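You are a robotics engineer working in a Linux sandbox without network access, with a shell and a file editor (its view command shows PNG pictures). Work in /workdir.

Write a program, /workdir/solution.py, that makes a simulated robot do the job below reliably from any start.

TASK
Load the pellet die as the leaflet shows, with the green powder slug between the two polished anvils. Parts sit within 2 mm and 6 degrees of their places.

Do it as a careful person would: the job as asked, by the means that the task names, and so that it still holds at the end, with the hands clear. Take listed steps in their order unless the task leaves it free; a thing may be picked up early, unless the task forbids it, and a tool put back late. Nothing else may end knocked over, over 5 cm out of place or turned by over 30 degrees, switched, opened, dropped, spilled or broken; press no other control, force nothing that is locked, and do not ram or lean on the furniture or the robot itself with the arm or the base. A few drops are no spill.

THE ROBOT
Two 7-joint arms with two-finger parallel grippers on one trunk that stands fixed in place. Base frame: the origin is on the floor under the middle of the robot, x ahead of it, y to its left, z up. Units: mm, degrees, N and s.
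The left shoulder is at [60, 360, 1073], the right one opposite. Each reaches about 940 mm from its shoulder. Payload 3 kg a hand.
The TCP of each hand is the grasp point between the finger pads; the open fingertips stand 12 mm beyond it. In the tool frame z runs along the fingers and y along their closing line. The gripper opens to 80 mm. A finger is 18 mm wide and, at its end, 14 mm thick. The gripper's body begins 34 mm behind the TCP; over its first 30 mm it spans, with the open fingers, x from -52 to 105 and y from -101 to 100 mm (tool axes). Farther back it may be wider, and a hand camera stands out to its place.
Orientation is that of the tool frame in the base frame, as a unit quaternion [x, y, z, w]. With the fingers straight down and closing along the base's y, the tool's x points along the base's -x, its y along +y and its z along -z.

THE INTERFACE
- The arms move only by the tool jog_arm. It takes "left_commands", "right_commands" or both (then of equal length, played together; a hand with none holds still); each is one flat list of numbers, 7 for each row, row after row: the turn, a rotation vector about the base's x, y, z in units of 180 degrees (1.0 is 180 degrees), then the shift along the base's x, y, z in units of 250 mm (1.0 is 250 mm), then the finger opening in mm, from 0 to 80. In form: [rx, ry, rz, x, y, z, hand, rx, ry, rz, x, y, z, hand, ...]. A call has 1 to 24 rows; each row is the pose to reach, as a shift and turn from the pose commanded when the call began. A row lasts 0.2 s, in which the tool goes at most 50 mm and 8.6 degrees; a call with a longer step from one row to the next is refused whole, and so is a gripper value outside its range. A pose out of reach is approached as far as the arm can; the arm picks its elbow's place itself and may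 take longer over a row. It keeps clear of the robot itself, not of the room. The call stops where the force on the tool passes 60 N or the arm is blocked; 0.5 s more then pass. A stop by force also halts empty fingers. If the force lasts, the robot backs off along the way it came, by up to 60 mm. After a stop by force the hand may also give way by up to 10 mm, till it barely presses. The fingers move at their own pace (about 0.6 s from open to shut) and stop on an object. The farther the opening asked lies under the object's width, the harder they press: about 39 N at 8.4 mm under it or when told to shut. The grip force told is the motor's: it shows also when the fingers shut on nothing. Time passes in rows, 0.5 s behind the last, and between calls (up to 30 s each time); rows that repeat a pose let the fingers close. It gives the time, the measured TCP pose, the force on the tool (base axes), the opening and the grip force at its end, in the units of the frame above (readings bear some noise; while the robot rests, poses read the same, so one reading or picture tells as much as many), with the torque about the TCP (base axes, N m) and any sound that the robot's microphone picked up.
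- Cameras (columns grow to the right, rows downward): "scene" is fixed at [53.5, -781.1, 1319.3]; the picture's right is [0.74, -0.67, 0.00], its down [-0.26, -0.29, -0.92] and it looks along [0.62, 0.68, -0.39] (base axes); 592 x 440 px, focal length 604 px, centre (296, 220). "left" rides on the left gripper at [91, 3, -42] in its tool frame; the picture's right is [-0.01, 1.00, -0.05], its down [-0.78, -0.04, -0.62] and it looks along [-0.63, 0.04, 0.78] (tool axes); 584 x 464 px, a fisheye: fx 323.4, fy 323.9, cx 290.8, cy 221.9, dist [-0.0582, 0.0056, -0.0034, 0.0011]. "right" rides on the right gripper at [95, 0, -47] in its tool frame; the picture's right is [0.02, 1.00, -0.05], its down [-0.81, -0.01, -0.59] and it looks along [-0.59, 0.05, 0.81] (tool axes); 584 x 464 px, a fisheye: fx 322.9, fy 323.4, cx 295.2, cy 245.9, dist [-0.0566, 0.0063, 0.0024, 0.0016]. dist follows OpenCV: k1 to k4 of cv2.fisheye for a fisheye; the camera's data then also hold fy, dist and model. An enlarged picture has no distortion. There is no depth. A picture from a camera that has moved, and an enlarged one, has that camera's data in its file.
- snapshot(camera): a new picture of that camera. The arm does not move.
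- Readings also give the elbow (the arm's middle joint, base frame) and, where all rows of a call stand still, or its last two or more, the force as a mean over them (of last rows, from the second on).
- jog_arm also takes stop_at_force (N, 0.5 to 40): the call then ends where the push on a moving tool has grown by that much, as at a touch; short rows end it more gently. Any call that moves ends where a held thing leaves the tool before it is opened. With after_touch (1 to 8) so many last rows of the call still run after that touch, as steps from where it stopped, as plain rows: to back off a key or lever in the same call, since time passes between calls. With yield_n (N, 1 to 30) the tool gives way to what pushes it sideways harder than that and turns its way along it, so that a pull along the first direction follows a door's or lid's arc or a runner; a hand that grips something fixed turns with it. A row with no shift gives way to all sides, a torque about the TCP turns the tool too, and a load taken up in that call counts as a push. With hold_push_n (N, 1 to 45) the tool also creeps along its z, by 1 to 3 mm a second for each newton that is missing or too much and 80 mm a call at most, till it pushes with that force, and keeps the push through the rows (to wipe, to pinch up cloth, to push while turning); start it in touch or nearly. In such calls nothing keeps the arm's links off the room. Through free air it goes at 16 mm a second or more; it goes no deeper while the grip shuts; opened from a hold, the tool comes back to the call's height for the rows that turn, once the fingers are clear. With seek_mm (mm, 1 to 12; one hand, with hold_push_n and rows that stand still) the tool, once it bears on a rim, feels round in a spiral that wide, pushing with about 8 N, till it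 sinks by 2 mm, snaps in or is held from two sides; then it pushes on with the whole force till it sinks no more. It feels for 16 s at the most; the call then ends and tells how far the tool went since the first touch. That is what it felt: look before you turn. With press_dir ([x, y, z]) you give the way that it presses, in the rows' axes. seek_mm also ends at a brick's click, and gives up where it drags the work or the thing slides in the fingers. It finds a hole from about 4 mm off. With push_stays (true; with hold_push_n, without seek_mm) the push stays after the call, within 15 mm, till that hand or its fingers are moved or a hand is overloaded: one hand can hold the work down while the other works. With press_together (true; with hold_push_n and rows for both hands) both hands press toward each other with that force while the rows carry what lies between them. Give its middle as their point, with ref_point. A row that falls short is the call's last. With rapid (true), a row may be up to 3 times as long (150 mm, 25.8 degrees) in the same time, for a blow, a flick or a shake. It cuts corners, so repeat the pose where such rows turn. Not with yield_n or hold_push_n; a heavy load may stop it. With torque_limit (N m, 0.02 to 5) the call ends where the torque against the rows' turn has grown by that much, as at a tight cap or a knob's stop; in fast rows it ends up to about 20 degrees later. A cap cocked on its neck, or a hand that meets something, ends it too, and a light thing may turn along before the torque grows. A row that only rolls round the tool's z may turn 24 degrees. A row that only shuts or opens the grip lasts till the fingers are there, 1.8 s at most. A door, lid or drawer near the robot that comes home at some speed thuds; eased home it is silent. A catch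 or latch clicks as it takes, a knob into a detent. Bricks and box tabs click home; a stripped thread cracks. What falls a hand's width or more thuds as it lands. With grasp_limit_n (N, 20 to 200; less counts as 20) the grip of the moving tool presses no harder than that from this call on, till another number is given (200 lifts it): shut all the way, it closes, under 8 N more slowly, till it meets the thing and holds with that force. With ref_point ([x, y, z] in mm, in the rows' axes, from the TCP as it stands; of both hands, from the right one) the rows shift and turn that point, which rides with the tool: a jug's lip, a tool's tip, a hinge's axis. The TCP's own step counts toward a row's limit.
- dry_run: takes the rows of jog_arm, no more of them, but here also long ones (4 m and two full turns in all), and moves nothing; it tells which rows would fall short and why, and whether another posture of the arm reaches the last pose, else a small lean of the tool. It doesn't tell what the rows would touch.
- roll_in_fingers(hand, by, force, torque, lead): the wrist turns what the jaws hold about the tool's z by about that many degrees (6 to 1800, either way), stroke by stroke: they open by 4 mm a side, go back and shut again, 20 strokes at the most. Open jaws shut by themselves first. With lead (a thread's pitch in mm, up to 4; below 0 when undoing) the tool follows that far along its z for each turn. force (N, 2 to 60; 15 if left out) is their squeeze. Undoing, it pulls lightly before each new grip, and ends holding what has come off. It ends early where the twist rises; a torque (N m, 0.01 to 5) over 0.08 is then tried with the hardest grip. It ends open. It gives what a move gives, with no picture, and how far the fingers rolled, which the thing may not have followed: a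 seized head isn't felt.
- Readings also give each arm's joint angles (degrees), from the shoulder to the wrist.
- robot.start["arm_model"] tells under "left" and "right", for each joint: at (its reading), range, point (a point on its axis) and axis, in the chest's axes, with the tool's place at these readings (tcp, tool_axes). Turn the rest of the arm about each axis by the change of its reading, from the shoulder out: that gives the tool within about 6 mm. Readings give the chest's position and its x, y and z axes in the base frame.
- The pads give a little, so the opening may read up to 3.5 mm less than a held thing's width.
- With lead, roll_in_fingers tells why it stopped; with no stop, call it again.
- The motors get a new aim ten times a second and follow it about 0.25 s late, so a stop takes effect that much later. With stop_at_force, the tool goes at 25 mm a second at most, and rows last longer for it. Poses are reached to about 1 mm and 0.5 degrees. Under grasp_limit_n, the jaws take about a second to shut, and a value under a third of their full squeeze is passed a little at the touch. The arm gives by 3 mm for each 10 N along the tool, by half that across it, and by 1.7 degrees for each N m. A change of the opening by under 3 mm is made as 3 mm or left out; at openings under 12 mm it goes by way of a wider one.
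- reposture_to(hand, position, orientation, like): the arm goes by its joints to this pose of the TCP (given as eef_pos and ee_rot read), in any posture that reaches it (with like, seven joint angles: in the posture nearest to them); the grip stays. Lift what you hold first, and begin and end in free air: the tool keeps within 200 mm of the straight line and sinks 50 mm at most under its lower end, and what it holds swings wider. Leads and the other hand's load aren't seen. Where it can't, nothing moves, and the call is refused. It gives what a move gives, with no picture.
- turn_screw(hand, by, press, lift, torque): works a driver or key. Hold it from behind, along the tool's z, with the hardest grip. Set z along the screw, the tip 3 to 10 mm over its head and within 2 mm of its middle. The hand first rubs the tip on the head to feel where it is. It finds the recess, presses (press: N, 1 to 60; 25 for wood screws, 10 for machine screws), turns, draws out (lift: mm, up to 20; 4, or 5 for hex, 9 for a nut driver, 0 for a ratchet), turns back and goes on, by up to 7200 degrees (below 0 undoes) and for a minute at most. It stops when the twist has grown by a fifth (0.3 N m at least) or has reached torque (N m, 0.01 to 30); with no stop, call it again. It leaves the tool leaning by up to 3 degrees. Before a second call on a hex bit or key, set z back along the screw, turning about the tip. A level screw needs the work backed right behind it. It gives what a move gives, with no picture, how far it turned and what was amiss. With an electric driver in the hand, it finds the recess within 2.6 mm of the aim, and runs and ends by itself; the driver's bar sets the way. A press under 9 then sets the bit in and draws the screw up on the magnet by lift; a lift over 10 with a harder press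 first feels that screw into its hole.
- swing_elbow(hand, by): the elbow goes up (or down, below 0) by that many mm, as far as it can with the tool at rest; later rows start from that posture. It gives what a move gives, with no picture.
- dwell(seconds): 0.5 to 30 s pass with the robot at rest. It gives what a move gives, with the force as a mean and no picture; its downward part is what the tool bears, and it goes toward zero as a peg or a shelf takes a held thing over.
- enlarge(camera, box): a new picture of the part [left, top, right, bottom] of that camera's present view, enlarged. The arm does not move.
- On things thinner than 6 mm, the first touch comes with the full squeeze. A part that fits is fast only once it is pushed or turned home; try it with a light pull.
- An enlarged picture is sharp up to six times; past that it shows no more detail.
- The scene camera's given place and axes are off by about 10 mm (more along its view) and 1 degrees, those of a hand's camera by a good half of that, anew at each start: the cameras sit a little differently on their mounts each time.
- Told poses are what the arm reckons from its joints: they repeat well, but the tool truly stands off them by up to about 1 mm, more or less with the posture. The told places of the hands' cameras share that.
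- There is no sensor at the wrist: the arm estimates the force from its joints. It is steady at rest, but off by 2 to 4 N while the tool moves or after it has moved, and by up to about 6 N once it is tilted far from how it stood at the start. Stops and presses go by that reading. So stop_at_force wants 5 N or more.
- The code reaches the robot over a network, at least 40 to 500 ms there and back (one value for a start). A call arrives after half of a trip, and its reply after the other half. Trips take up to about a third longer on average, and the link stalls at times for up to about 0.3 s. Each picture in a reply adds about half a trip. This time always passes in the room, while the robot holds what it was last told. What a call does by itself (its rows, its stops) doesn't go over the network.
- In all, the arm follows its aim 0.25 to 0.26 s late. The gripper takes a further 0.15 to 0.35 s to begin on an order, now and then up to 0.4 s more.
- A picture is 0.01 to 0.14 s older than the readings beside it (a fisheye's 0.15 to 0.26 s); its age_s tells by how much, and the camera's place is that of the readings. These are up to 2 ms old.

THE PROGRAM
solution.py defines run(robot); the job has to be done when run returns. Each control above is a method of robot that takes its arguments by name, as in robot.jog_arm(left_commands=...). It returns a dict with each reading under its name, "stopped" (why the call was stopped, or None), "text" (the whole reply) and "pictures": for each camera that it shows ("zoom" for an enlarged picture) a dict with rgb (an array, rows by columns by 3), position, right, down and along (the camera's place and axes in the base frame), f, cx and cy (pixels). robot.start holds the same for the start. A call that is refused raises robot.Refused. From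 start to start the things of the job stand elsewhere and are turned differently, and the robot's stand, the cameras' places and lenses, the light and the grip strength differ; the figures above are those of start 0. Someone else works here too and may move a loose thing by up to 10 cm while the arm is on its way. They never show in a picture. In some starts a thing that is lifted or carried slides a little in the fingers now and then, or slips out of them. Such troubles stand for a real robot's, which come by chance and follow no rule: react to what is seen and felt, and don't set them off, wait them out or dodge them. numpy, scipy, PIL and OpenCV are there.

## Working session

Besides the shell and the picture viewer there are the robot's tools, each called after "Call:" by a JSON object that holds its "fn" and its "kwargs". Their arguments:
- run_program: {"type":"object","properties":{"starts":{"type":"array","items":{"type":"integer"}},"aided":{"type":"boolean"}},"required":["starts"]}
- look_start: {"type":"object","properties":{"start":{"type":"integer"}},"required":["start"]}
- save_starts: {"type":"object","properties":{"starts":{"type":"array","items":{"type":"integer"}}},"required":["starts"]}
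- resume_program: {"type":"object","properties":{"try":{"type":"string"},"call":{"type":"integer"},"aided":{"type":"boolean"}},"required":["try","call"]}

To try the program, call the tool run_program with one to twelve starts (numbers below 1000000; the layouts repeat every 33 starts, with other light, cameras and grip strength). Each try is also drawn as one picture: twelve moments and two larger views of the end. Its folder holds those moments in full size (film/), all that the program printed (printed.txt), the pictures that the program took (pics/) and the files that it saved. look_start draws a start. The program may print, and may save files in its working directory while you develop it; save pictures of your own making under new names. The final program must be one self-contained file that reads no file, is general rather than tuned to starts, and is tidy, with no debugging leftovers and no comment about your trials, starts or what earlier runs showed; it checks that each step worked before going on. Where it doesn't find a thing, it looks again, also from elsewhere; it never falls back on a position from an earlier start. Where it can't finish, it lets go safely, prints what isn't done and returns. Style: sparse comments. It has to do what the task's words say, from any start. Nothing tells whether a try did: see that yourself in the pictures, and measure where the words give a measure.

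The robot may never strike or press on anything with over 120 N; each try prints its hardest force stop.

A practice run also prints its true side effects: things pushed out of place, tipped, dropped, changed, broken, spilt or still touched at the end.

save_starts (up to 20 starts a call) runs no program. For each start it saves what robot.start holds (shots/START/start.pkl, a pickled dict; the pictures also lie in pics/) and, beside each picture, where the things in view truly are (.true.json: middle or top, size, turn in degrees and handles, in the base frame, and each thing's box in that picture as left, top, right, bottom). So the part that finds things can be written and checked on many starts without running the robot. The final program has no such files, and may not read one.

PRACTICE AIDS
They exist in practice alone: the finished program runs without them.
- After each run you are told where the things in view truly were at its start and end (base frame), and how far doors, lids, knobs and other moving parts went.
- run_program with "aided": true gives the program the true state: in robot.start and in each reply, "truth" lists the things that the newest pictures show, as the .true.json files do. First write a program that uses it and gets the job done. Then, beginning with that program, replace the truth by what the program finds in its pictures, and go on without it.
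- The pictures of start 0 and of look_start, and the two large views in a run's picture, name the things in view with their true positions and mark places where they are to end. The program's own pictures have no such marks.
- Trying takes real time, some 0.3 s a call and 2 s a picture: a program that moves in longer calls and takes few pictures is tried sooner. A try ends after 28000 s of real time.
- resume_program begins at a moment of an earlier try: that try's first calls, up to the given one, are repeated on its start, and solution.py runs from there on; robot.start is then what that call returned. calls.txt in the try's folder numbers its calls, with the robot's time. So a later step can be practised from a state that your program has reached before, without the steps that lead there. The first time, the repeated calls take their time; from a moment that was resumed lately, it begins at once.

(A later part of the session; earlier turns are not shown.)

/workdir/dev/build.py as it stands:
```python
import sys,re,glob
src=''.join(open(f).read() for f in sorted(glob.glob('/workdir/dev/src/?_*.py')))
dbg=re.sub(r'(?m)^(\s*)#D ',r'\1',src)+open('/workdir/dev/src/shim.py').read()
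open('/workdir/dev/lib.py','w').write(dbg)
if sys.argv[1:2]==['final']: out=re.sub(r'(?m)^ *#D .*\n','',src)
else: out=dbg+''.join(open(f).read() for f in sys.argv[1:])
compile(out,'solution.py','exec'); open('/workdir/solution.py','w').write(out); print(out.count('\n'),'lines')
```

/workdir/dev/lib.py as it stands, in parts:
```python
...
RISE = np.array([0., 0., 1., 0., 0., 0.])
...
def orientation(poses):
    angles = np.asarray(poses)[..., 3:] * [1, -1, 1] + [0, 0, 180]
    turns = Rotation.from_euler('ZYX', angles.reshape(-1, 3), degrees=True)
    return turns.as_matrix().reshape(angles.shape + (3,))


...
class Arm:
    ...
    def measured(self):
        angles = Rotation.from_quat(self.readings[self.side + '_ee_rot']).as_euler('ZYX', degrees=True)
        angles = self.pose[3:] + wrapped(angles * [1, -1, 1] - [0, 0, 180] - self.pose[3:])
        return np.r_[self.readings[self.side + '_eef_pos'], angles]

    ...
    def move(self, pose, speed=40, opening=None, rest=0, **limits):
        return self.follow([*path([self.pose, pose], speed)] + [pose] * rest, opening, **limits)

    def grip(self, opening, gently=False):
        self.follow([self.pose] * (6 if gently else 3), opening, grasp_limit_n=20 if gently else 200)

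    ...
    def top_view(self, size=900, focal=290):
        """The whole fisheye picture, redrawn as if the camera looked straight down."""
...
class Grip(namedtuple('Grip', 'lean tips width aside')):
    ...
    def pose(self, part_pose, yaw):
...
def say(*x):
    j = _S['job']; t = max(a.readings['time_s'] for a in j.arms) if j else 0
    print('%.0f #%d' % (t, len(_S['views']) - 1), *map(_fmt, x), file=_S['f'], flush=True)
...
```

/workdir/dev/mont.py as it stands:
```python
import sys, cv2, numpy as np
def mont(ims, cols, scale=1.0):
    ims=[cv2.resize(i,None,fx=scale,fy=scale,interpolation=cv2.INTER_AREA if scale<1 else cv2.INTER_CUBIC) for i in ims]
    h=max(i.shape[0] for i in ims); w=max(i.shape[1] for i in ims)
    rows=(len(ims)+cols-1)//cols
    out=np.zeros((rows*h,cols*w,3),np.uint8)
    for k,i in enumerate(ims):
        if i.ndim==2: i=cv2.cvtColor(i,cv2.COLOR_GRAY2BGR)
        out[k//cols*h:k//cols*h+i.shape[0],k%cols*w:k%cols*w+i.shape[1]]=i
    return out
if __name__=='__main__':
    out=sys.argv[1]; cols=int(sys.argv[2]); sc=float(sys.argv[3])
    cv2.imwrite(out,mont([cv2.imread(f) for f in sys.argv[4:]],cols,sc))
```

```bash
cd /workdir && sed -n 1,350p dev/src/e_job.py
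```

```text
Plan = namedtuple('Plan', 'cost arm part grip pick_yaw place_yaw spot', defaults=[None] * 6)
Righting = namedtuple('Righting', 'cost arm grip hold release')
# Holds on a fallen part: how far along it, and how far the fingers are turned off its axis.
SQUARE_HOLDS = [(.78, 0), (.95, 0)]
SKEW_HOLDS = [(.97 if abs(skew) < 40 else .85 if abs(skew) < 60 else .5, skew) for skew in range(-80, 91, 10)]
DETOUR_COST = 5


def shortfall(margin, wanted):
    """A cost that grows as a margin shrinks and is endless once it is used up."""
    return np.where(margin > 0, np.clip(1 - margin / wanted, 0, 1) ** 2, np.inf)


def cheapest(plans):
    return min(plans, key=lambda plan: plan.cost, default=Plan(np.inf))


class Job:
    def __init__(self, robot):
        self.robot, self.bench = robot, Bench()
        self.arms = [Arm(robot, side) for side in ('left', 'right')]
        self.arm, self.first_views = None, []
        self.load = self.held_by = self.offset = self.source_yaw = None

    # Moving about

    def free(self, waypoints, obstacles):
        poses = path(waypoints, 12)
        if (self.arm.spare_reach(poses) < 2).any():
            return -99
        gap = self.arm.clearance(poses, self.arm.opening, obstacles).min()
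        if self.bench.grounded(poses, self.arm.opening)[1:].any():
            gap = min(gap, -2)
        if self.load:
            name, k = self.load.name, self.bench.scale
            middles = (poses[:, :3] + orientation(poses) @ self.offset + HEIGHT[name] * k / 2 * UP)[:, None]
            beside = apart(obstacles, middles) - RADIUS[name] * k
            level = abs(obstacles[:, 2] - middles[..., 2]) - HEIGHT[name] * k / 2 - 6 * (name in RINGS)
            gap = min(gap, (np.maximum(beside, level) - obstacles[:, 3]).min(initial=99))
        return gap

    def route(self, start, goal):
        """The lowest simple way to the goal that keeps clear of everything."""
        obstacles, best = self.bench.obstacles(self.load), (-9, None)
        wanted = min(7, *(self.free([pose], obstacles) - .5 for pose in (start, goal)))
        inward = unit((self.arm.shoulder - goal[:3]) * [1, 1, 0])
        middle = start[:3] if self.bench.board is None else self.bench.board
        vias = [goal[:3] + unit((start - goal)[:3] * [1, 1, 0]) * min(75, apart(start, goal)),
                goal[:3], start[:3], (start + goal)[:3] / 2, middle, middle + 120 * inward, self.arm.rest[:3]]
        heights = self.bench.level + np.array([0, 70, 105, 140, 190, 330])
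        for via, floor, ceiling, turn in itertools.product(vias, heights, heights[[5, 4, 2]], range(3)):
            first = max(start[2], floor)
            second = max(goal[2], min(first, ceiling))
            waypoints = [start, np.r_[start[:2], first, start[3:]],
                         np.r_[via[:2], first, (goal if turn == 0 else start)[3:]],
                         np.r_[via[:2], second, (start if turn == 1 else goal)[3:]],
                         np.r_[goal[:2], second, goal[3:]], goal]
            gap = self.free(waypoints, obstacles)
            if gap > best[0]:
                best = gap, waypoints
            if gap >= max(wanted, 0):
                break
        #D say('route', start, goal, 'gap', best[0], wanted, via, first, second, turn, np.array(self.arm.joints))
        if best[0] < -1:
            raise Setback('there is no free way for the hand')
        return best[1]

    def travel(self, goal, waypoints=None):
        for _ in range(4):
            why = self.arm.follow(path(waypoints or self.route(self.arm.pose, goal), 30 if self.load else 45))
            if not why:
                return self.arm.settle(goal)
            if not self.load or 'left the tool' not in why:
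                break
            self.check_load()
            waypoints = None
        raise Setback('the hand was stopped on its way')

    def use(self, arm):
        if arm is not self.arm:
            self.arm, = (other for other in self.arms if other is not arm)
            self.travel(self.arm.rest)
            self.arm.unwind()
            self.arm = arm
        for turn in (-40, 40, -80, 0):
            if not arm.calibrated:
                arm.calibrate()
            if arm.calibrated:
                return
            self.travel(arm.rest + [100, 0, 0, turn, 0, 0])
        raise Setback('the hand camera could not be calibrated')

    # Looking

    def stand_over(self, spot, height, turn, plumb=False):
        """Brings the camera across the board from the spot, or plumb over it, as well as the arm can."""
        arm, bench = self.arm, self.bench
        inward = unit((arm.shoulder - spot[:3]) * [1, 1, 0])
        pulls, yaws = (a.ravel() for a in np.meshgrid(np.arange(0, 330, 20), bearing(-inward) + arm.twists[::2]))
        positions = spot[:3] + pulls[:, None] * inward + (-80 if plumb else 35) * heading(yaws)
        poses = np.c_[positions[:, :2], 0 * yaws + bench.level + height, yaws, np.zeros((len(yaws), 2))]
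        if self.load:
            poses[:, 4] = arm.pose[4]
        askew = abs(wrapped(yaws - bearing(bench.board_axes[:, 1]) - turn, 180))
        cost = askew / 25 + abs(wrapped(yaws - bearing(inward))) / 120 + abs(yaws - arm.pose[3]) / 500
        cost += pulls / (8 if plumb else 50) + shortfall(arm.spare_reach(poses) - 5, 10)
        cost += 3 * shortfall(arm.clearance(poses, arm.opening, bench.obstacles()) - 5, 15)
        self.travel(poses[cost.argmin()])

    def look_at(self, spot, height=215, turn=0):
        self.stand_over(spot, height, turn)
        return self.arm.top_view()

    def look_over_board(self, turn=0):
        along = self.bench.board_axes[:, 0]
        along = along * np.sign((self.arm.pose[:3] - self.bench.board) @ along + 1e-6)
        return [self.look_at(self.bench.board + way * along, turn=turn) for way in (70, -70)]

    def beside_die(self):
        bench = self.bench
        along = bench.board_axes[:, 0]
        return bench.die[:3] + 80 * along * np.sign((bench.board - bench.die[:3]) @ along)

    def explore(self, turn):
        """Finds the board, the foot, the parts' scale and the leaflet."""
        bench = self.bench
        self.use(self.arms[0])
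        arm = self.arm
        for x, y in ((560, 150), (400, 0), (600, -50), (560, 330)):
            self.travel(np.array([x, y, BENCH_GUESS + 350, 180., 0, 0]))
            if bench.find_board([arm.top_view()]):
                break
        else:
            raise Setback('the parts board was not found')
        overview = [self.look_at(bench.board, 320, turn)]
        bench.find_board(overview)
        views = self.look_over_board(turn)
        bench.find_level(views)
        if not (bench.find_board(overview) and bench.find_foot(views + overview)):
            raise Setback('the die foot was not found')
        zooms = []
        for spot, height in ((self.beside_die(), 215), ((bench.board + bench.die[:3]) / 2, 130), (bench.board, 215)):
            views.append(self.look_at(spot, height, turn))
            zooms.append(arm.zoom(bench.die[:3] + 20 * UP, 55))
            if not len(bench.leaflet):
                bench.find_leaflet(views[-1:])
        foot = bench.shape('foot')
        die, _ = foot.fit(views, bench.die, rise=5, stretch=.03)
        die, share = foot.fit(zooms, die, rise=5, stretch=.03, reaches=(5, 4, 3, 2, 2))
        #D say('foot', die, share, foot.scale, err('foot', die, foot.scale), 'level', bench.level, k_truth())
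        if share < .4:
            bench.die = None
            raise Setback('the die foot was not seen clearly')
        bench.die, bench.scale, bench.level = die, foot.scale, die[2]
        bench.find_board(overview)
        bench.find_leaflet(views[2:] + overview)
        self.first_views = overview + views[:4]

    def survey(self, turn):
        """Looks where everything stands now, and from farther afield if something is missing."""
        bench = self.bench
        self.arm.opening = 80
        views = self.look_over_board(turn)
        self.arm.unwind()
        bench.find_board(views, known_size=True)
        across = bench.board_axes[:, 1]
        for spot in (None, self.beside_die(), bench.board + 90 * across, bench.board - 90 * across):
            if spot is not None:
                views.append(self.look_at(spot, turn=turn))
            die_found = bench.find_die(views)
            bench.find_parts(views)
            if die_found and not bench.missing():
                return
        if not die_found:
            raise Setback('the die was not found')

    def search(self, name, turn):
        """Takes the first pictures again and looks closely at what is new in them."""
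        bench, pairs = self.bench, []
        self.use(self.arms[0])
        self.arm.opening = 80
        for view in self.first_views:
            with contextlib.suppress(Setback):
                self.travel(view.stand)
                pairs.append((view, bench.unexplained(self.arm.top_view())))
        spots = bench.novelties(pairs)
        if pairs:
            spots.append(bench.find(name, [new for _, new in pairs], bench.vacant_cells(name), 2)[1][:3])
        for spot in spots:
            zooms = []
            for aside in (-50, 50):
                self.stand_over(spot, 170, turn + aside)
                zooms.append(self.arm.zoom(spot + 12 * UP, HEIGHT[name] / 2 + 28))
            pose, share = bench.shape(name).locate_fallen(zooms, spot)
            #D say('SEARCH', name, 'share', share, pose, err(name, pose, bench.scale)); [mark(z, bench.shape(name), pose) for z in zooms]
            if share > .5 and bench.colour_share(name, zooms, pose[None, :3], pose)[0] > .25:
                return bench.parts.append(Part(name, pose if tilt(pose) > 6 else upright(pose)))
            bench.doubts.append(spot)

    def inspect(self, part):
        """Measures a loose part from close by."""
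        shape, k = self.bench.shape(part.name), self.bench.scale
        size = np.hypot(RADIUS[part.name], HEIGHT[part.name] / 2) * k
        view = self.arm.zoom(self.bench.middle(part.name, part.pose), size + 16)
        if part.name in RINGS:
            pose, share = shape.locate_ring(view, part.pose, 16, 10)
        else:
            pose, share = shape.locate(view, part.pose, 8)
        #D say('inspect', part.name, pose, 'share', share, 'moved', pose[:3] - part.pose[:3], err(part.name, pose, k)); mark(view, shape, pose)
        if share < (.4 if tilt(pose) > FALLEN else .55):
            self.bench.doubts.append(part.pose[:2])
            self.bench.parts.remove(part)
            raise Setback(f'the {part.name} is not where it was seen')
        part.pose = pose

    def footing(self, name, pose):
        """The point of a part that is aimed: its underside, or for a ring where that would be if level."""
        return pose[:3] + (attitude(pose) @ UP - UP) * HEIGHT[name] * self.bench.scale / 2 * (name in RINGS)

    def check_load(self, view=None):
        """Measures where the carried part sits in the fingers and hides it in the view."""
        arm, name, k = self.arm, self.load.name, self.bench.scale
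        shape, pose = self.bench.shape(name), upright(arm.from_tool(self.offset))
        if view is None:
            view = arm.zoom(self.bench.middle(name, pose), np.hypot(RADIUS[name], HEIGHT[name] / 2) * k + 14)
        held = arm.squeeze > 4 and arm.width > self.held_by.width - 3.5
        if name in RINGS:
            found, share = shape.locate_ring(view, pose, 8, 10)
            if not self.held_by.aside:
                held = share > .6 and np.linalg.norm(self.footing(name, found) - pose[:3]) < 4.5
        else:
            slides = grid((4, 0, 12), 2 * view.pixel_size(pose)) @ orientation(arm.pose * [0, 0, 0, 1, 0, 0]).T - 9 * UP
            found, share = shape.fit([view], pose, 1, .5)
            if share < .7:
                other = shape.fit([view], shape.search([view], pose, slides, 1.5)[0], 1, 1)
                found, share = best_fit([(found, share), other])
        #D say('load', name, 'share', share, held, 'moved', found - pose, arm.width, arm.squeeze, err(name, found, k)); mark(view, shape, found)
        if not held:
            self.bench.parts.remove(self.load)
            self.load = None
            raise Setback(f'the {name} slipped out of the fingers')
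        if share > .55:
            hand = arm.measured()
            self.offset = (self.footing(name, found) - hand[:3]) @ orientation(hand)
            pose = found
        view.hide(self.bench.hull(name, pose))

    # Planning

    def grips(self, step, part, cramped):
        """The large ring is taken by its wall, so that it stays round; all else across its width."""
        k = self.bench.scale
        if step.name == 'large ring':
            aside = (RADIUS[step.name] - RING_WALL / 2 - .5) * k
            return [Grip(lean, max(.3, step.tips - .6 * part.misses - abs(lean) / 6) * k, RING_WALL * k, side * aside)
                    for lean in LEANS for side in (-1, 1)]
        tips = max(step.tips, HEIGHT[step.name] * .9 - 4) if cramped else step.tips
        return [Grip(lean, tips * k, 2 * RADIUS[step.name] * k, 0) for lean in (ALL_LEANS if cramped else LEANS)]

    def headroom(self, step):
        return (HEIGHT[step.name] - step.tips) * self.bench.scale + 22

    def options(self, arm, step, grip, part, place, only_yaw=None):
        """For each yaw, the cost of working on the part at this place, or at the die if there is none."""
        bench, k = self.bench, self.bench.scale
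        if place is None:
            place, rises, obstacles = bench.die, np.linspace(step.release, step.hover, 3) * k, bench.obstacles(part, die=False)
        else:
            rises = np.array([0, self.headroom(step)])
            obstacles = bench.obstacles(part, die=not (step.name in RINGS and bench.on_die(place)))
        yaws = bearing(place[:3] - arm.shoulder) + arm.twists
        if only_yaw is not None:
            yaws = only_yaw + np.array([-360, 0, 360])
        poses = grip.pose(place, yaws) + rises[:, None, None] * RISE
        cost = 2 * shortfall(arm.spare_reach(poses).min(0) - 6, 25)
        cost[bench.grounded(poses[0], grip.width + 10)] = np.inf
        if np.isfinite(cost).any():
            obstacles = obstacles[apart(obstacles, place) < 300]
            gaps = arm.clearance(poses.reshape(-1, 6), grip.width + 10, obstacles)
            cost += 6 * shortfall(gaps.reshape(len(rises), -1).min(0), 10)
            target = place[:3] + (rises[0] + HEIGHT[step.name] * k / 2) * UP
            sight = unit(arm.camera(poses[-1])[0] - target)
            ahead = np.maximum((obstacles[:, :3] - target) @ sight.T, 0)
            aside = np.linalg.norm(obstacles[:, None, :3] - target - ahead[..., None] * sight, axis=-1)
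            cost += 3 * shortfall(aside.min(0, initial=99) + .1, RADIUS[step.name] + 3)
        return yaws, cost

    def plans(self, step, part, source, spot=None, cramped=False):
        """Ways of carrying a part from the source to the die, or to a spot on the board."""
        for arm, grip in itertools.product(self.arms, self.grips(step, part, cramped)):
            pick_yaws, pick = self.options(arm, step, grip, part, source)
            slope = heading(pick_yaws - 90) @ downhill(source)
            if grip.aside and tilt(source) > TIPPED - 1:
                pick += 3 * shortfall(-np.sign(grip.aside) * slope - .8, .2)
            elif not grip.aside:
                pick += tilt(source) * slope ** 2
            if not np.isfinite(pick).any():
                continue
            pick += abs(pick_yaws - arm.pose[3]) / 600
            place_yaws, place = self.options(arm, step, grip, part, spot)
            cost = pick[:, None] + place + abs(pick_yaws[:, None] - place_yaws) / 250 + .7 * (arm is not self.arm)
            cost += (grip.lean / (10 if grip.lean < 0 else 14)) ** 2 * (5 if step.name in RINGS else 1)
            i, j = np.unravel_index(cost.argmin(), cost.shape)
            yield Plan(cost[i, j], arm, part, grip, pick_yaws[i], place_yaws[j], spot)

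    def plan(self, step):
        """The best way to the die; if that is poor, to a free spot from which there is a better one."""
        parts = [part for part in self.bench.parts if part.name == step.name]
        level = [part for part in parts if tilt(part.pose) < (8 if step.name == 'small ring' else TIPPED)]
        best = cheapest(plan for part in level for plan in self.plans(step, part, part.pose))
        if best.cost > DETOUR_COST:
            for part, spot in itertools.product(parts, self.bench.free_spots(RADIUS[step.name] * self.bench.scale)):
                first = cheapest(self.plans(step, part, part.pose, spot))
                if first.cost > 2 * DETOUR_COST:
                    first = cheapest([first, *self.plans(step, part, part.pose, spot, cramped=True)])
                total = DETOUR_COST + first.cost + cheapest(self.plans(step, part, spot)).cost
                best = cheapest([best, first._replace(cost=total)])
        if not np.isfinite(best.cost):
            raise Setback(f'the {step.name} is out of reach')
        #D say('PLAN', step.name, best.cost, best.arm.side, best.part.pose, 'lean', best.grip.lean, 'yaws', best.pick_yaw, best.place_yaw, best.grip.aside, best.spot)
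        return best

    def rightings(self, step, part, holds, tilts):
        """Ways of taking a fallen part by its side and releasing it on a free spot at one of the tilts.

        Both ends of a pin are alike. A part that is left lying should point at the robot.
        """
        radius, height = RADIUS[part.name] * self.bench.scale, HEIGHT[part.name] * self.bench.scale
        axis, spots = attitude(part.pose) @ UP, self.bench.free_spots(.9 * height)
        poses = [part.pose] + [pointing(part.pose[:3] + height * axis, -axis)] * (part.name != 'barrel')
        for arm, pose, lean, way, (share, skew) in itertools.product(self.arms, poses, ALL_LEANS, (1, -1), holds):
            width = np.interp(abs(skew), (0, 55), (2 * radius, np.hypot(2 * radius, height)))
            grip = Grip(lean, radius - 7, width, 0)
            flank = upright(pose[:3] + share * height * attitude(pose) @ UP - radius * UP)
            pick_yaws, pick = self.options(arm, step, grip, part, flank, bearing(way * downhill(pose)) + skew)
            hold = grip.pose(flank, pick_yaws[pick.argmin()])
            for last_tilt, spot in itertools.product(tilts, spots):
                turned = grip._replace(lean=lean + way * (tilt(pose) - last_tilt), tips=0)
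                if not np.isfinite(pick).any() or abs(turned.lean) > 65:
                    continue
                hand = turned.pose(np.zeros(5), 0)
                underside = hand[:3] + orientation(hand) @ orientation(hold).T @ (pose[:3] - hold[:3])
                turned = turned._replace(tips=radius * np.sin(np.radians(last_tilt)) - underside[2])
                yaws, cost = self.options(arm, step, turned, part, spot)
                cost += pick.min() + 3 * share + abs(skew) / 25 + 3 * last_tilt / max(tilts) + (turned.lean / 50) ** 4
                cost += (wrapped(yaws - skew * (share == .5) - bearing(spot), 180) / 25) ** 2 * (last_tilt > FALLEN)
                yield Righting(cost.min(), arm, grip, hold, turned.pose(spot, yaws[cost.argmin()]))

    def choose(self, name, variants, costs):
        """Readies the arm with the cheapest of all variants and yaws, and returns the three."""
```

```bash
cd /workdir && sed -n 351,700p dev/src/e_job.py
```

```text
        choices = []
        for arm, variant in itertools.product(self.arms, variants):
            yaws, cost = costs(arm, variant)
            choices.append((cost.min() + .7 * (arm is not self.arm), arm, variant, yaws[cost.argmin()]))
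        cost, arm, variant, yaw = min(choices, key=lambda choice: choice[0])
        #D say('TIP', name, cost, arm.side, yaw, variant)
        if not np.isfinite(cost):
            raise Setback(f'the {name} is out of reach')
        self.use(arm)
        return arm, variant, yaw

    # Handling

    def descend(self, pose):
        self.arm.settle(np.r_[pose[:2], self.arm.pose[2] - 12, pose[3:]])
        if self.arm.move(pose, 4, rest=1, stop_at_force=9) and self.arm.pose[2] - pose[2] > 1.5:
            raise Setback('the hand met something on its way down')

    def approach(self, step, part, grip, yaw):
        """Hovers over a part, measures it and returns the pose in which to hold it."""
        seen_at = part.pose
        self.arm.opening = round(grip.width + 10)
        self.travel(grip.pose(part.pose, yaw) + self.headroom(step) * RISE)
        self.inspect(part)
        if apart(part.pose, seen_at) > 5 or tilt(part.pose - seen_at) > 8:
            raise Setback(f'the {part.name} lies otherwise than it seemed')
        return grip.pose(part.pose, yaw)

    def take(self, part, grip, hold):
        self.load, self.held_by, self.source_yaw = part, grip, hold[3]
        hand = self.arm.measured()
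        self.offset = (self.footing(part.name, part.pose) - hand[:3]) @ orientation(hand)
        self.offset[1] = -grip.aside

    def pick(self, step, plan):
        hold = self.approach(step, plan.part, plan.grip, plan.pick_yaw)
        if step.name == 'small ring':
            self.lift_lightly(plan)
        else:
            self.grasp(plan.part, plan.grip, hold)

    def grasp(self, part, grip, hold):
        arm = self.arm
        self.descend(hold)
        fallen = tilt(part.pose) > FALLEN
        least = min(2 * RADIUS[part.name], HEIGHT[part.name]) * self.bench.scale if fallen else grip.width
        arm.grip(WALL_OPENING if grip.aside else least - 7, gently=part.name in ('slug', 'large ring'))
        #D say('gripped', arm.width, arm.squeeze, grip.width)
        if arm.squeeze < 6 or not least - 3.5 < arm.width < grip.width + 3:
            part.misses += 1
            raise Setback(f'the {part.name} is not between the fingers')
        self.take(part, grip._replace(width=arm.width) if fallen else grip, hold)
        arm.move(hold + 18 * RISE, 5, rest=1)
        self.check_load()

    def stand_up(self, step, part):
        """Stands a fallen part on the board, or first lays it where the hand has room for that."""
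        toppling = np.degrees(np.arctan2(2 * RADIUS[part.name], HEIGHT[part.name]))
        plan = cheapest(self.rightings(step, part, SQUARE_HOLDS, toppling * np.array([.1, .35, .6])))
        if not np.isfinite(plan.cost):
            plan = cheapest(self.rightings(step, part, SKEW_HOLDS, [90]))
        if not np.isfinite(plan.cost):
            raise Setback(f'the fallen {part.name} is out of reach')
        #D say('STAND', part.name, plan.cost, plan.arm.side, part.pose, plan.grip.width, plan.hold, plan.release)
        self.use(plan.arm)
        arm, seen_at = self.arm, part.pose
        arm.opening = round(plan.grip.width + 10)
        self.travel(plan.hold + (RADIUS[part.name] + 20) * RISE)
        self.inspect(part)
        self.grasp(part, plan.grip, plan.hold + np.r_[(part.pose - seen_at)[:3], 0, 0, 0])
        arm.move(arm.pose + 90 * RISE, 20)
        part.pose = upright(plan.release[:3] + orientation(plan.release) @ self.offset - 3 * UP)
        self.held_by, self.source_yaw = self.held_by._replace(lean=plan.release[4]), plan.release[3]
        self.set_down(part.pose, self.source_yaw)
        self.bench.parts.remove(part)

    def lift_lightly(self, plan):
        """No finger fits into the small ring and a squeeze flattens it, so it is held by a mere touch.

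        The jaws move in whole millimetres; the rest is tuned by trying other diameters of the ring.
        """
        arm, part, grip = self.arm, plan.part, plan.grip
        opening = .975 * grip.width
        for attempt in range(40):
            hold = grip.pose(part.pose, plan.pick_yaw + wrapped(attempt * 9.9, 26))
            if self.free([hold], self.bench.obstacles(part)) < 0:
                continue
            if arm.pose[2] > hold[2] + 15:
                self.descend(hold)
            arm.move(hold, rest=1)
            arm.grip(opening)
            #D say('  touch', attempt, hold[3] - plan.pick_yaw, arm.opening, arm.width, arm.squeeze)
            if .3 < arm.squeeze < 2:
                self.take(part, grip, hold)
                arm.move(hold + 8 * RISE, 1)
                #D say('  in air', arm.width, arm.squeeze)
                if arm.squeeze < 1.4:
                    return self.check_load()
                self.load = None
                arm.move(hold + RISE, 2, stop_at_force=8)
            else:
                opening += -.3 if arm.squeeze < 1 else .3 * (arm.squeeze < 20)
            arm.grip(grip.width + 8)
        raise Setback(f'the {part.name} could not be lifted')

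    def rocking(self, grip, part, yaw, side):
        """Hand poses that tilt a ring about the rim of its pedestal, then slide it down that slope.

        The ring bears the grip only while it is pressed down, and slides only as that press eases.
        """
        hold = grip.pose(upright(self.footing(part.name, part.pose)), yaw)
        pivot = part.pose[:3] + side * .38 * grip.width * orientation(hold)[:, 1]
        rolls, slides = np.arange(13), np.r_[[0] * 8, 1, 2, 5, 8, 12]
        poses = hold + np.outer(rolls, [0, 0, 0, 0, 0, side])
        levers = (hold[:3] - pivot) @ orientation(hold) + np.outer(slides, [0, side, 0])
        poses[:, :3] = pivot + (orientation(poses) @ levers[..., None])[..., 0] + np.outer(slides / 5 - 1.4, UP)
        return poses

    def tip_ring(self, step, part):
        """Tips the large ring on its post, so that one side of its wall stands free."""
        bench = self.bench
        grip = Grip(0, 1.7, 2 * RADIUS[part.name] * bench.scale, 0)
        inward = unit(bench.board - part.pose[:3]) + tilt(part.pose) / 12 * downhill(part.pose)
        inward = unit(inward + (part.origin - part.pose[:3]) / 18)

        def costs(arm, side):
            yaws, cost = self.options(arm, step, grip, part, part.pose)
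            ends = np.array([self.rocking(grip, part, yaw, side)[-1] for yaw in yaws])
            cost += 6 * shortfall(arm.clearance(ends, grip.width + 8, bench.obstacles(part)), 10)
            return yaws, cost + shortfall(arm.spare_reach(ends), 25) - 3 * side * heading(yaws - 90) @ inward
        arm, side, yaw = self.choose(part.name, (-1, 1), costs)
        self.descend(self.approach(step, part, grip, yaw))
        arm.grip(grip.width - 5)
        arm.follow(self.rocking(grip, part, yaw, side))
        #D say('tipped', arm.width, arm.squeeze, arm.readings[arm.side + '_ft_force']); _S['tipped'] = [arm.squeeze, (arm.readings['stopped'] or '')[11:18]]
        arm.grip(grip.width + 8)
        arm.move(arm.pose + 16 * RISE, 5)
        part.pose, part.misses = upright(part.pose[:3] + 8 * side * heading(yaw - 90)), 0
        arm.settle(grip.pose(part.pose, yaw) + 35 * RISE)
        self.inspect(part)

    def aim(self, position, yaw):
        """The hand's pose that brings the load's underside to the position."""
        pose = np.array([0, 0, 0, yaw, self.held_by.lean, 0.])
        pose[:3] = position[:3] - orientation(pose) @ self.offset
        return pose

    def let_go(self):
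        self.arm.grip(self.held_by.width + 9)
        self.load = None

    def clings(self, part):
        """Whether a ring that was let go has come along on the inner finger; it is then held again."""
        if self.held_by.aside:
            self.arm.grip(WALL_OPENING, gently=True)
            #D say('CLINGS' if self.arm.squeeze > 6 else 'clings', self.arm.width, self.arm.squeeze)
            self.load = part if self.arm.squeeze > 6 else None
        return self.load is part

    def set_down(self, spot, yaw):
        """Puts the load down; a ring that clings is levered off by pressing with the hand leaned."""
        arm, part, grip = self.arm, self.load, self.held_by
        for lean in (0, 9, -9, 13, -13):
            rest = grip._replace(lean=grip.lean + lean).pose(upright(spot), yaw)
            if lean and self.free([rest], self.bench.obstacles(part)) < 0:
                continue
            self.travel(self.aim(spot[:3] + 24 * UP, yaw))
            self.check_load()
            rest = rest if grip.aside else self.aim(spot, yaw)
            arm.move(rest, 2, rest=1, stop_at_force=8)
            part.pose, part.misses = upright(spot), 0
            self.let_go()
            if lean:
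                arm.move(arm.pose - 14 * RISE, 2, rest=2)
                #D say('touched down', lean, arm.measured() - rest, arm.readings[arm.side + '_ft_force'])
            arm.move(self.aim(spot[:3] + 40 * UP, yaw), 10)
            if not self.clings(part):
                return
        raise Setback(f'the {part.name} sticks to a finger')

    def see_die(self, view, *covers):
        bench = self.bench
        shape = Shape([*covers, *bench.layers], bench.scale, len(covers))
        die, share = shape.locate(view, bench.die, 7)
        #D say('die', die[:3], 'share', share, 'moved', die[:3] - bench.die[:3], err('foot', die, bench.scale)); mark(view, shape, die)
        if share > .4:
            bench.die = die
        return share > .4

    def insert(self, step, plan):
        arm, bench, k, yaw = self.arm, self.bench, self.bench.scale, plan.place_yaw

        def over_die(height):
            return self.aim(bench.die[:3] + height * k * UP, yaw)
        for _ in range(5):
            self.travel(over_die(step.hover))
            before = bench.die
            top = step.hover + HEIGHT[step.name]
            view = arm.zoom(bench.die[:3] + (.4 * (step.entry - 15) + .6 * step.hover) * k * UP, (top - step.entry) / 2 + 34)
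            self.check_load(view)
            if not self.see_die(view):
                views = [arm.top_view(), self.look_at(self.beside_die(), 190)]
                if not bench.find_die(views):
                    raise Setback('the die was not found')
            if apart(bench.die, before) > 4:
                yaws, cost = self.options(arm, step, plan.grip, self.load, None)
                if not np.isfinite(cost).any():
                    raise Setback('the die has been moved out of reach')
                yaw = yaws[(cost + abs(yaws - yaw) / 100).argmin()]
                continue
            arm.settle(over_die(step.entry + (8 if step.name in RINGS else 4)))
            goal = over_die(step.release)
            why = arm.move(goal, 2.5 if step.name == 'small ring' else 1.5, rest=1, stop_at_force=10)
            #D say('lowered', why, arm.measured() - goal, arm.readings[arm.side + '_ft_force'], arm.width, arm.squeeze)
            if arm.measured()[2] - goal[2] > 1.5 and step.name not in RINGS:
                arm.follow([arm.pose] * 2, hold_push_n=8, seek_mm=2, press_dir=[0, 0, -1])
                #D say('SEEK', arm.measured() - goal, arm.readings[arm.side + '_ft_force']); print(arm.readings['text'][-700:], file=_S['f'])
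            if arm.measured()[2] - goal[2] < 2 or step.name in RINGS:
                self.let_go()
                arm.move(np.r_[arm.pose[:2], over_die(step.hover)[2], goal[3:]], 8, rest=1)
                if self.clings(plan.part):
                    raise Setback(f'the {step.name} sticks to a finger')
                return bench.parts.remove(plan.part)
            arm.move(over_die(step.hover), 5)
        raise Setback(f'the {step.name} would not go in')

    def stroke_down(self, step, ring):
        """Frees the small ring where it has jammed on the plunger, with a finger on its high side."""
        die, k = self.bench.die, self.bench.scale

        def costs(arm, grip):
            yaws, cost = self.options(arm, step, grip, None, None)
            return yaws, cost + 6 * (heading(yaws) @ downhill(ring)) ** 2 + (grip.lean / 10) ** 2
        grips = [Grip(lean, HEIGHT[step.name] * k, 2 * RADIUS['plunger'] * k + 3.5, 0) for lean in LEANS]
        arm, grip, yaw = self.choose(step.name, grips, costs)
        arm.opening = round(grip.width)
        top, bottom = (grip.pose(die, yaw) + height * k * RISE for height in (step.hover, step.seat + 4))
        self.travel(top)
        why = arm.move(bottom, 2.5, stop_at_force=12)
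        #D say('STROKE', why, arm.measured() - bottom)
        arm.move(top, 8, opening=45)

    def seated(self, step, view):
        bench, k, layer = self.bench, self.bench.scale, (step.name, step.seat)
        if not self.see_die(view, layer):
            return False
        shape = Shape([*bench.layers, layer], k, len(bench.layers))
        pose, share = shape.locate(view, bench.die, 1, .3)
        colour = bench.colour_share(step.name, [view], bench.die[None, :3] + step.seat * k * UP)[0]
        #D say('seated', step.name, 'share', share, 'colour', colour, pose - bench.die, err(step.name, pose + np.r_[step.seat * k * UP, 0, 0], k)); mark(view, shape, pose)
        in_place = share > (.45 if step.name == 'slug' else .6) and np.linalg.norm((pose - bench.die)[:3]) < 1.6
        return in_place and (colour > .2 or step.name in RINGS)

    def confirm(self, step, turns=(None, 0, 50, -50)):
        """Whether the part is seen in its seat, from where the hand is or else from other sides."""
        bench, k = self.bench, self.bench.scale
        top = max(step.seat + HEIGHT[step.name], step.entry)
        for turn in turns:
            if turn is not None:
                self.stand_over(bench.die, top + 80, turn, plumb=step.name == 'slug')
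            elif step.name == 'slug':
                continue
            middle = bench.die[:3] + (step.seat + top) / 2 * k * UP
            view = self.arm.zoom(middle, 56)
            if self.seated(step, view):
                return True
            if step.name in RINGS:
                ring, share = bench.find_on_shaft(step, view)
                #D say('ASKEW', ring - bench.die, share, err(step.name, ring, k))
                if share > .5 and step.name == 'small ring':
                    self.stroke_down(step, ring)
                elif share > .5:
                    bench.parts.append(Part(step.name, ring))
                    break
        return False

    def recover(self):
        """Puts back what is in the hand and gets the open hand clear."""
        arm = self.arm
        if self.load:
            try:
                self.set_down(self.load.pose, self.source_yaw)
            except Setback:
                if self.load:
                    arm.move(np.r_[arm.pose[:2], self.bench.level + 14, arm.pose[3:]], 3, stop_at_force=8)
                    self.let_go()
        if arm.squeeze > 2:
            arm.grip(arm.width + 10)
        if arm.pose[2] < self.bench.level + 100:
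            arm.move(arm.pose + 40 * RISE, 10)

    def advance(self, step, turn):
        """Moves the step's part to the die or a stage toward it, and tells whether it is in its seat."""
        if self.bench.die is None:
            self.explore(turn)
        self.survey(turn)
        if step.name in self.bench.missing() and self.confirm(step, (turn, turn + 50)):
            return True
        for name in self.bench.missing():
            if name not in RINGS:
                self.search(name, turn)
        if step.name in self.bench.missing():
            raise Setback(f'the {step.name} was not found')
        for part in self.bench.parts:
            if part.name == 'large ring' and self.bench.on_post(part.pose) and (tilt(part.pose) < TIPPED or part.misses > 1):
                self.tip_ring(step, part)
                if tilt(part.pose) < TIPPED:
                    return False
            if part.name == step.name and tilt(part.pose) > FALLEN:
                self.stand_up(step, part)
                return False
        plan = self.plan(step)
        self.use(plan.arm)
        self.pick(step, plan)
        if plan.spot is not None:
            self.set_down(plan.spot, plan.place_yaw)
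            return False
        self.insert(step, plan)
        return self.confirm(step)

    def complete(self, step):
        for turn in (0, 0, 0, 25, -25, 0, 45, -45) * 3:
            try:
                if self.advance(step, turn):
                    self.bench.layers.append((step.name, step.seat))
                    self.bench.doubts.clear()
                    return True
            except (Setback, self.robot.Refused) as trouble:
                print(f'Trying again: {trouble}.')
                #D say('SETBACK', trouble)
                self.recover()
        return False

    def run(self):
        left = [step.name for step in itertools.dropwhile(self.complete, STEPS)]
        print(f'Not put in: {", ".join(left)}.' if left else 'The die is loaded.')
        try:
            self.travel(self.arm.rest)
        except Setback as trouble:
            print(f'The hand may not be clear: {trouble}.')


def run(robot):
    #D return debug_run(robot)
    Job(robot).run()
```

Call:
{"fn": "resume_program", "kwargs": {"try": "056_start1", "call": 55, "aided": true}}

```text
start 1: the program ran to its end; ended at 89 s after 18 calls; force stops 0; side effects: die seal is still touched; picture: runs/057_start1/film.png
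truly, at the start (base frame, mm): die foot middle [682.0, -169.0, 872.0], turned -14.0 degrees; large seal ring middle [687.0, 146.0, 877.0], turned -169.0 degrees; polished anvil middle [772.0, 0.0, 875.0], turned 179.0 degrees; die barrel middle [761.0, 170.0, 892.0], turned -177.0 degrees; green powder slug middle [681.0, -18.0, 873.0], turned 153.0 degrees; polished anvil middle [712.0, -74.0, 875.0], turned 157.0 degrees; long plunger middle [763.0, -76.0, 893.0], turned -144.0 degrees; small seal ring middle [692.0, 72.0, 877.0], turned 3.0 degrees; die leaflet middle [688.0, -485.0, 988.0], turned -94.0 degrees; die parts board middle [734.0, 47.0, 867.0], turned -87.0 degrees; balance power switch middle [888.0, 158.0, 906.0], turned to -7.0 degrees (shut -7.0, open 7.0); balance tare button middle [891.0, 16.0, 907.0], slid to -0.0 (shut 0.0, open 3.0); chalk suspension tube middle [900.0, -433.0, 907.0], turned -107.0 degrees; settled oxide tube middle [878.0, -504.0, 907.0], turned -107.0 degrees; hot plate stirrer speed dial middle [904.0, -236.0, 913.0], turned to 22.0 degrees (shut 0.0, open 240.0); chalk suspension tube middle [922.0, -362.0, 907.0], turned -107.0 degrees
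truly, at the end (base frame, mm): die foot middle [682.0, -169.0, 872.0], turned -14.0 degrees; large seal ring middle [764.0, 6.0, 987.0], turned -123.0 degrees; polished anvil middle [772.0, 0.0, 875.0], turned 179.0 degrees; die barrel middle [761.0, 171.0, 892.0], turned -177.0 degrees; green powder slug middle [681.0, -17.0, 873.0], turned 153.0 degrees; polished anvil middle [711.0, -74.0, 875.0], turned 157.0 degrees; long plunger middle [762.0, -75.0, 893.0], turned -144.0 degrees; small seal ring middle [691.0, 73.0, 877.0], turned 2.0 degrees; die parts board middle [733.0, 49.0, 867.0], turned -87.0 degrees; balance tare button middle [891.0, 16.0, 907.0], slid to -0.0 (shut 0.0, open 3.0); balance power switch middle [888.0, 158.0, 906.0], turned to -7.0 degrees (shut -7.0, open 7.0); hot plate stirrer heat dial middle [909.0, -131.0, 913.0], turned to 82.8 degrees (shut 0.0, open 240.0); glass rod middle [859.0, -152.0, 859.0], turned -92.0 degrees; hot plate stirrer power switch middle [908.0, -184.0, 905.0], turned to -7.0 degrees (shut -7.0, open 7.0); balance middle [992.0, 87.0, 893.0], turned -90.0 degrees; balance pan middle [1034.0, 87.0, 941.0], slid to 0.0 (shut -1.0, open 6.0)
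truly, parts that move: balance power switch turns from -7 (shut) to 7 (open) degrees: -7 at the start, -7 to -7 on the way, -7 at the end; balance tare button slides from 0 (shut) to 3 (open) mm: -0 at the start, -0 to -0 on the way, -0 at the end; hot plate stirrer speed dial turns from 0 (shut) to 240 (open) degrees: 22 at the start, 22 to 22 on the way, 22 at the end; hot plate stirrer heat dial turns from 0 (shut) to 240 (open) degrees: 82.8 at the start, 82.8 to 82.8 on the way, 82.8 at the end; hot plate stirrer power switch turns from -7 (shut) to 7 (open) degrees: -7 at the start, -7 to -7 on the way, -7 at the end; balance pan slides from -1 (shut) to 6 (open) mm: 0 at the start, 0 to 0 on the way, 0 at the end; main bench first top drawer slides from 0 (shut) to 370 (open) mm: 28.3 at the start, 28.3 to 28.3 on the way, 28.3 at the end
```

```bash
cd /workdir && cat runs/057_start1/out.txt | cut -c1-260; cat dev/see.py
```

```text
73 #0 X up [691.9 139.2 985.7] 24.00 [0.100 0.700 -0.900] [[[703.0 126.0 108.2] 91 [0.4 -17.8 11.8]]]
80 #1 X touch [728.6 31.5 900.2] 24.00 [-0.200 0.100 0.800] [[[744.0 25.0 25.2] 90 [-3.4 -17.1 8.8]]]
85 #2 X open [728.9 31.4 895.0] 80.00 [-0.600 0.800 3.90] [[[758.0 10.0 22.2] 121 [0.8 -37.2 3.8]]]
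88 #3 X lifted [728.2 32.1 919.7] 80.00 [-1.100 -0.200 -1.300] [[[763.0 7.0 43.2] 95 [0.4 -43.0 10.8]]]
89 #4 X end [727.9 31.4 997.4] 80.00 [0.300 -0.400 -0.800] [[[764.0 6.0 121.2] 91 [0.6 -44.4 10.8]]]
89 #4 cpu 1.062
import sys,pickle,cv2,numpy as np; sys.path.insert(0,'/workdir/dev')
from mont import mont
# see.py cols scale run:idx,idx ...
ims=[]
for a in sys.argv[3:]:
    r,sel=a.split(':'); L=pickle.load(open(f'/workdir/runs/{r}/views.pkl','rb'))
    idx=[i for i,v in enumerate(L) if v['marks']] if sel=='m' else [j for s in sel.split(',') for j in (range(int(s.split('-')[0]),int(s.split('-')[1])+1) if '-' in s else [int(s)])]
    for i in idx:
        v=L[i]; im=cv2.imdecode(v['jpg'],1)[...,::-1].copy(); c=cv2.imdecode(v['clear'],0); cv2.drawContours(im,cv2.findContours(c,cv2.RETR_LIST,cv2.CHAIN_APPROX_SIMPLE)[0],-1,(255,128,0),1)
        for m,col in zip(v['marks'],[(0,255,255),(0,255,0),(255,0,255)]*9):
            for q in m:
                if abs(q).max()<5000: cv2.circle(im,tuple(np.round(q*16).astype(int)),14,col,-1,cv2.LINE_AA,4)
        im=cv2.resize(im,(584,584),interpolation=cv2.INTER_AREA) if float(sys.argv[2])<=1 else im
        cv2.putText(im,f"{r[-2:]}:{i}",(4,30),0,1.1,(0,255,255),2); ims.append(im)
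cv2.imwrite('/workdir/dev/m1.png',mont(ims,int(sys.argv[1]),min(1,float(sys.argv[2])))); print(len(ims))
```

View /workdir/runs/057_start1/film.png

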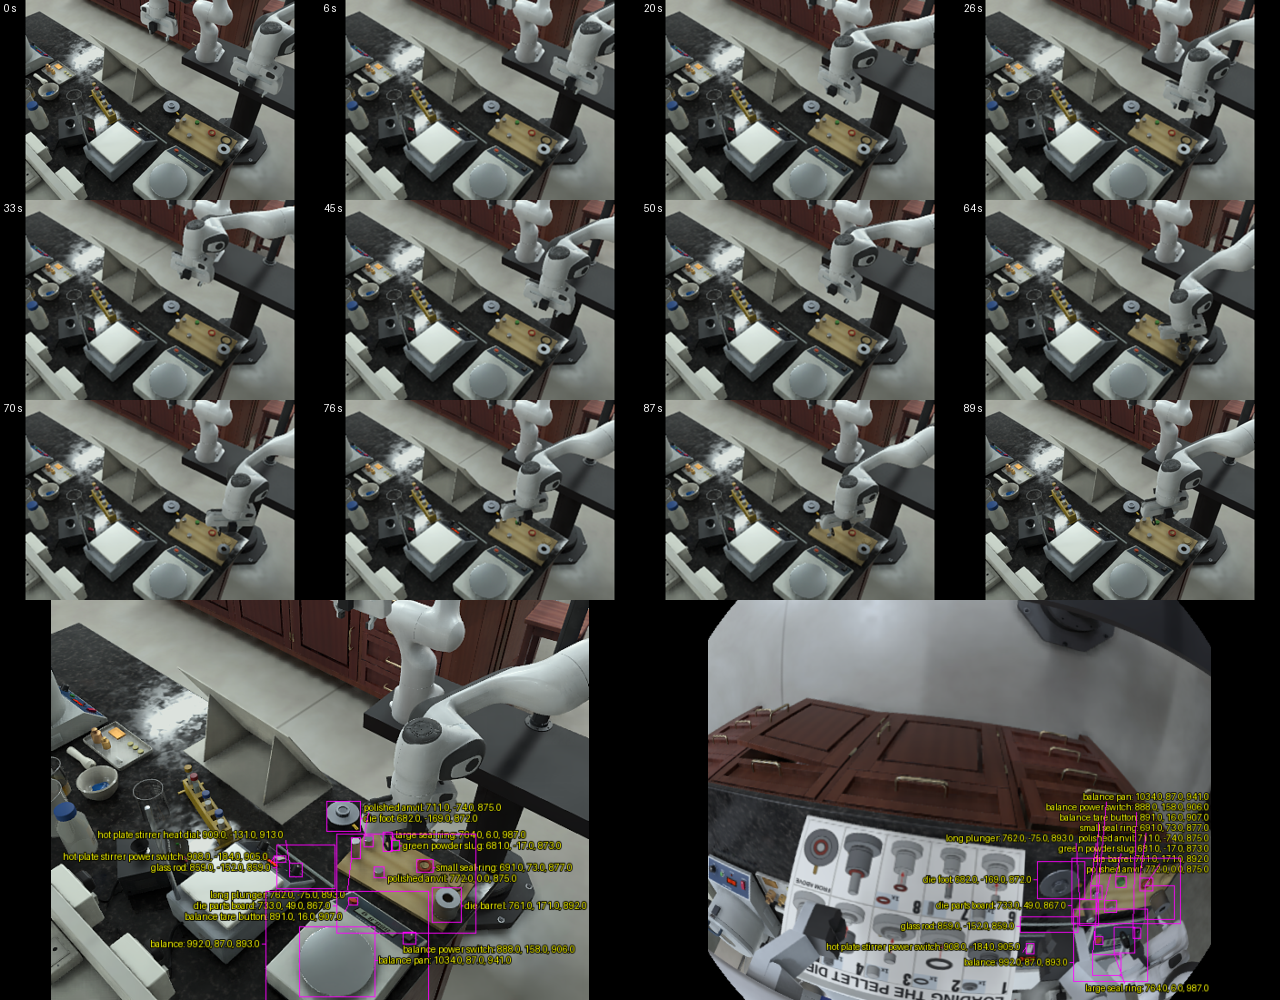

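```bash
cd /workdir && cat > dev/x_hook.py <<'E'
def experiment(job):
    arm = job.arm = job.arms[0]; top = 865.8
    def rep(tag):
        v = arm.top_view(); say('X', tag, arm.measured()[:3], arm.width, arm.readings['left_ft_force'], [(np.array(t['centre']) - [0, 0, top], t['tilt'], (np.array(t['centre']) - arm.pose[:3]) @ orientation(arm.pose)) for t in v.rec['truth'] if t['name'] == 'large seal ring'])
    arm.move(arm.pose * [1, 1, 0, 1, 1, 1] + (top + 120) * RISE); arm.grip(80); rep('up')
    p = np.array([735, 52, top + 12, 180., 0, 0])
    arm.move(p + 110 * RISE, 20); arm.move(p + 35 * RISE, 15, rest=2); arm.move(p + 21 * RISE, 3, rest=1); rep('touch')
    arm.grip(56); rep('closed')
    arm.move(p + 12 * RISE, 3, opening=44, rest=2); rep('low')
    arm.grip(80); rep('open')
    arm.move(p + 42 * RISE, 8, rest=2); rep('lifted')
    arm.move(p + 120 * RISE); rep('end')
E
python3 dev/build.py dev/x_hook.py
```

```text
1677 lines
```

Call:
{"fn": "resume_program", "kwargs": {"try": "056_start1", "call": 55, "aided": true}}

```text
start 1: the program ran to its end; ended at 90 s after 19 calls; force stops 0; side effects: none; picture: runs/058_start1/film.png
truly, at the start (base frame, mm): die foot middle [682.0, -169.0, 872.0], turned -14.0 degrees; large seal ring middle [687.0, 146.0, 877.0], turned -169.0 degrees; polished anvil middle [772.0, 0.0, 875.0], turned 179.0 degrees; die barrel middle [761.0, 170.0, 892.0], turned -177.0 degrees; green powder slug middle [681.0, -18.0, 873.0], turned 153.0 degrees; polished anvil middle [712.0, -74.0, 875.0], turned 157.0 degrees; long plunger middle [763.0, -76.0, 893.0], turned -144.0 degrees; small seal ring middle [692.0, 72.0, 877.0], turned 3.0 degrees; die leaflet middle [688.0, -485.0, 988.0],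 turned -94.0 degrees; die parts board middle [734.0, 47.0, 867.0], turned -87.0 degrees; balance power switch middle [888.0, 158.0, 906.0], turned to -7.0 degrees (shut -7.0, open 7.0); balance tare button middle [891.0, 16.0, 907.0], slid to -0.0 (shut 0.0, open 3.0); chalk suspension tube middle [900.0, -433.0, 907.0], turned -107.0 degrees; settled oxide tube middle [878.0, -504.0, 907.0], turned -107.0 degrees; hot plate stirrer speed dial middle [904.0, -236.0, 913.0], turned to 22.0 degrees (shut 0.0, open 240.0); chalk suspension tube middle [922.0, -362.0, 907.0], turned -107.0 degrees
truly, at the end (base frame, mm): die foot middle [682.0, -169.0, 872.0], turned -14.0 degrees; large seal ring middle [727.0, 33.0, 869.0], turned 168.0 degrees; polished anvil middle [772.0, 1.0, 875.0], turned 179.0 degrees; die barrel middle [761.0, 171.0, 892.0], turned -177.0 degrees; green powder slug middle [681.0, -17.0, 873.0], turned 153.0 degrees; polished anvil middle [711.0, -74.0, 875.0], turned 157.0 degrees; long plunger middle [762.0, -75.0, 893.0], turned -144.0 degrees; small seal ring middle [691.0, 73.0, 877.0], turned 2.0 degrees; die parts board middle [733.0, 49.0, 867.0], turned -87.0 degrees; balance tare button middle [891.0, 16.0, 907.0], slid to -0.0 (shut 0.0, open 3.0); balance power switch middle [888.0, 158.0, 906.0], turned to -7.0 degrees (shut -7.0, open 7.0); hot plate stirrer heat dial middle [909.0, -131.0, 913.0], turned to 82.8 degrees (shut 0.0, open 240.0); glass rod middle [859.0, -152.0, 859.0], turned -92.0 degrees; balance middle [992.0, 87.0, 893.0], turned -90.0 degrees; hot plate stirrer power switch middle [908.0, -184.0, 905.0], turned to -7.0 degrees (shut -7.0, open 7.0); balance pan middle [1034.0, 87.0, 941.0], slid to 0.0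 (shut -1.0, open 6.0)
truly, parts that move: balance power switch turns from -7 (shut) to 7 (open) degrees: -7 at the start, -7 to -7 on the way, -7 at the end; balance tare button slides from 0 (shut) to 3 (open) mm: -0 at the start, -0 to -0 on the way, -0 at the end; hot plate stirrer speed dial turns from 0 (shut) to 240 (open) degrees: 22 at the start, 22 to 22 on the way, 22 at the end; balance pan slides from -1 (shut) to 6 (open) mm: 0 at the start, 0 to 0 on the way, 0 at the end; hot plate stirrer heat dial turns from 0 (shut) to 240 (open) degrees: 82.8 at the start, 82.8 to 82.8 on the way, 82.8 at the end; hot plate stirrer power switch turns from -7 (shut) to 7 (open) degrees: -7 at the start, -7 to -7 on the way, -7 at the end; main bench first top drawer slides from 0 (shut) to 370 (open) mm: 28.3 at the start, 28.3 to 28.3 on the way, 28.3 at the end
```

```bash
cd /workdir && cat runs/058_start1/out.txt | cut -c1-260
```

```text
73 #0 X up [692.0 139.0 985.6] 80.00 [0.100 0.700 -0.900] [[[721.0 105.0 108.2] 91 [0.1 -45.4 11.8]]]
80 #1 X touch [735.7 51.8 898.8] 80.00 [-0.400 -0.200 0.600] [[[737.0 7.0 26.2] 90 [-2.0 -45.0 6.8]]]
82 #2 X closed [735.7 51.7 898.9] 56.00 [-0.400 -0.100 0.600] [[[727.0 33.0 3.2] 0 [8.0 -19.0 29.8]]]
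84 #3 X low [735.3 51.8 889.8] 44.20 [0.500 -0.400 0.700] [[[727.0 33.0 3.2] 0 [8.0 -19.0 20.8]]]
86 #4 X open [735.3 51.8 889.9] 80.00 [0.500 -0.400 0.800] [[[727.0 33.0 3.2] 0 [8.0 -19.0 20.8]]]
88 #5 X lifted [735.3 51.6 919.7] 80.00 [0.400 0.000 -0.100] [[[727.0 33.0 3.2] 0 [8.0 -19.0 50.8]]]
89 #6 X end [734.9 52.0 997.7] 80.00 [1.100 0.700 -1.100] [[[727.0 33.0 3.2] 0 [8.0 -19.0 128.8]]]
89 #6 cpu 1.257
```

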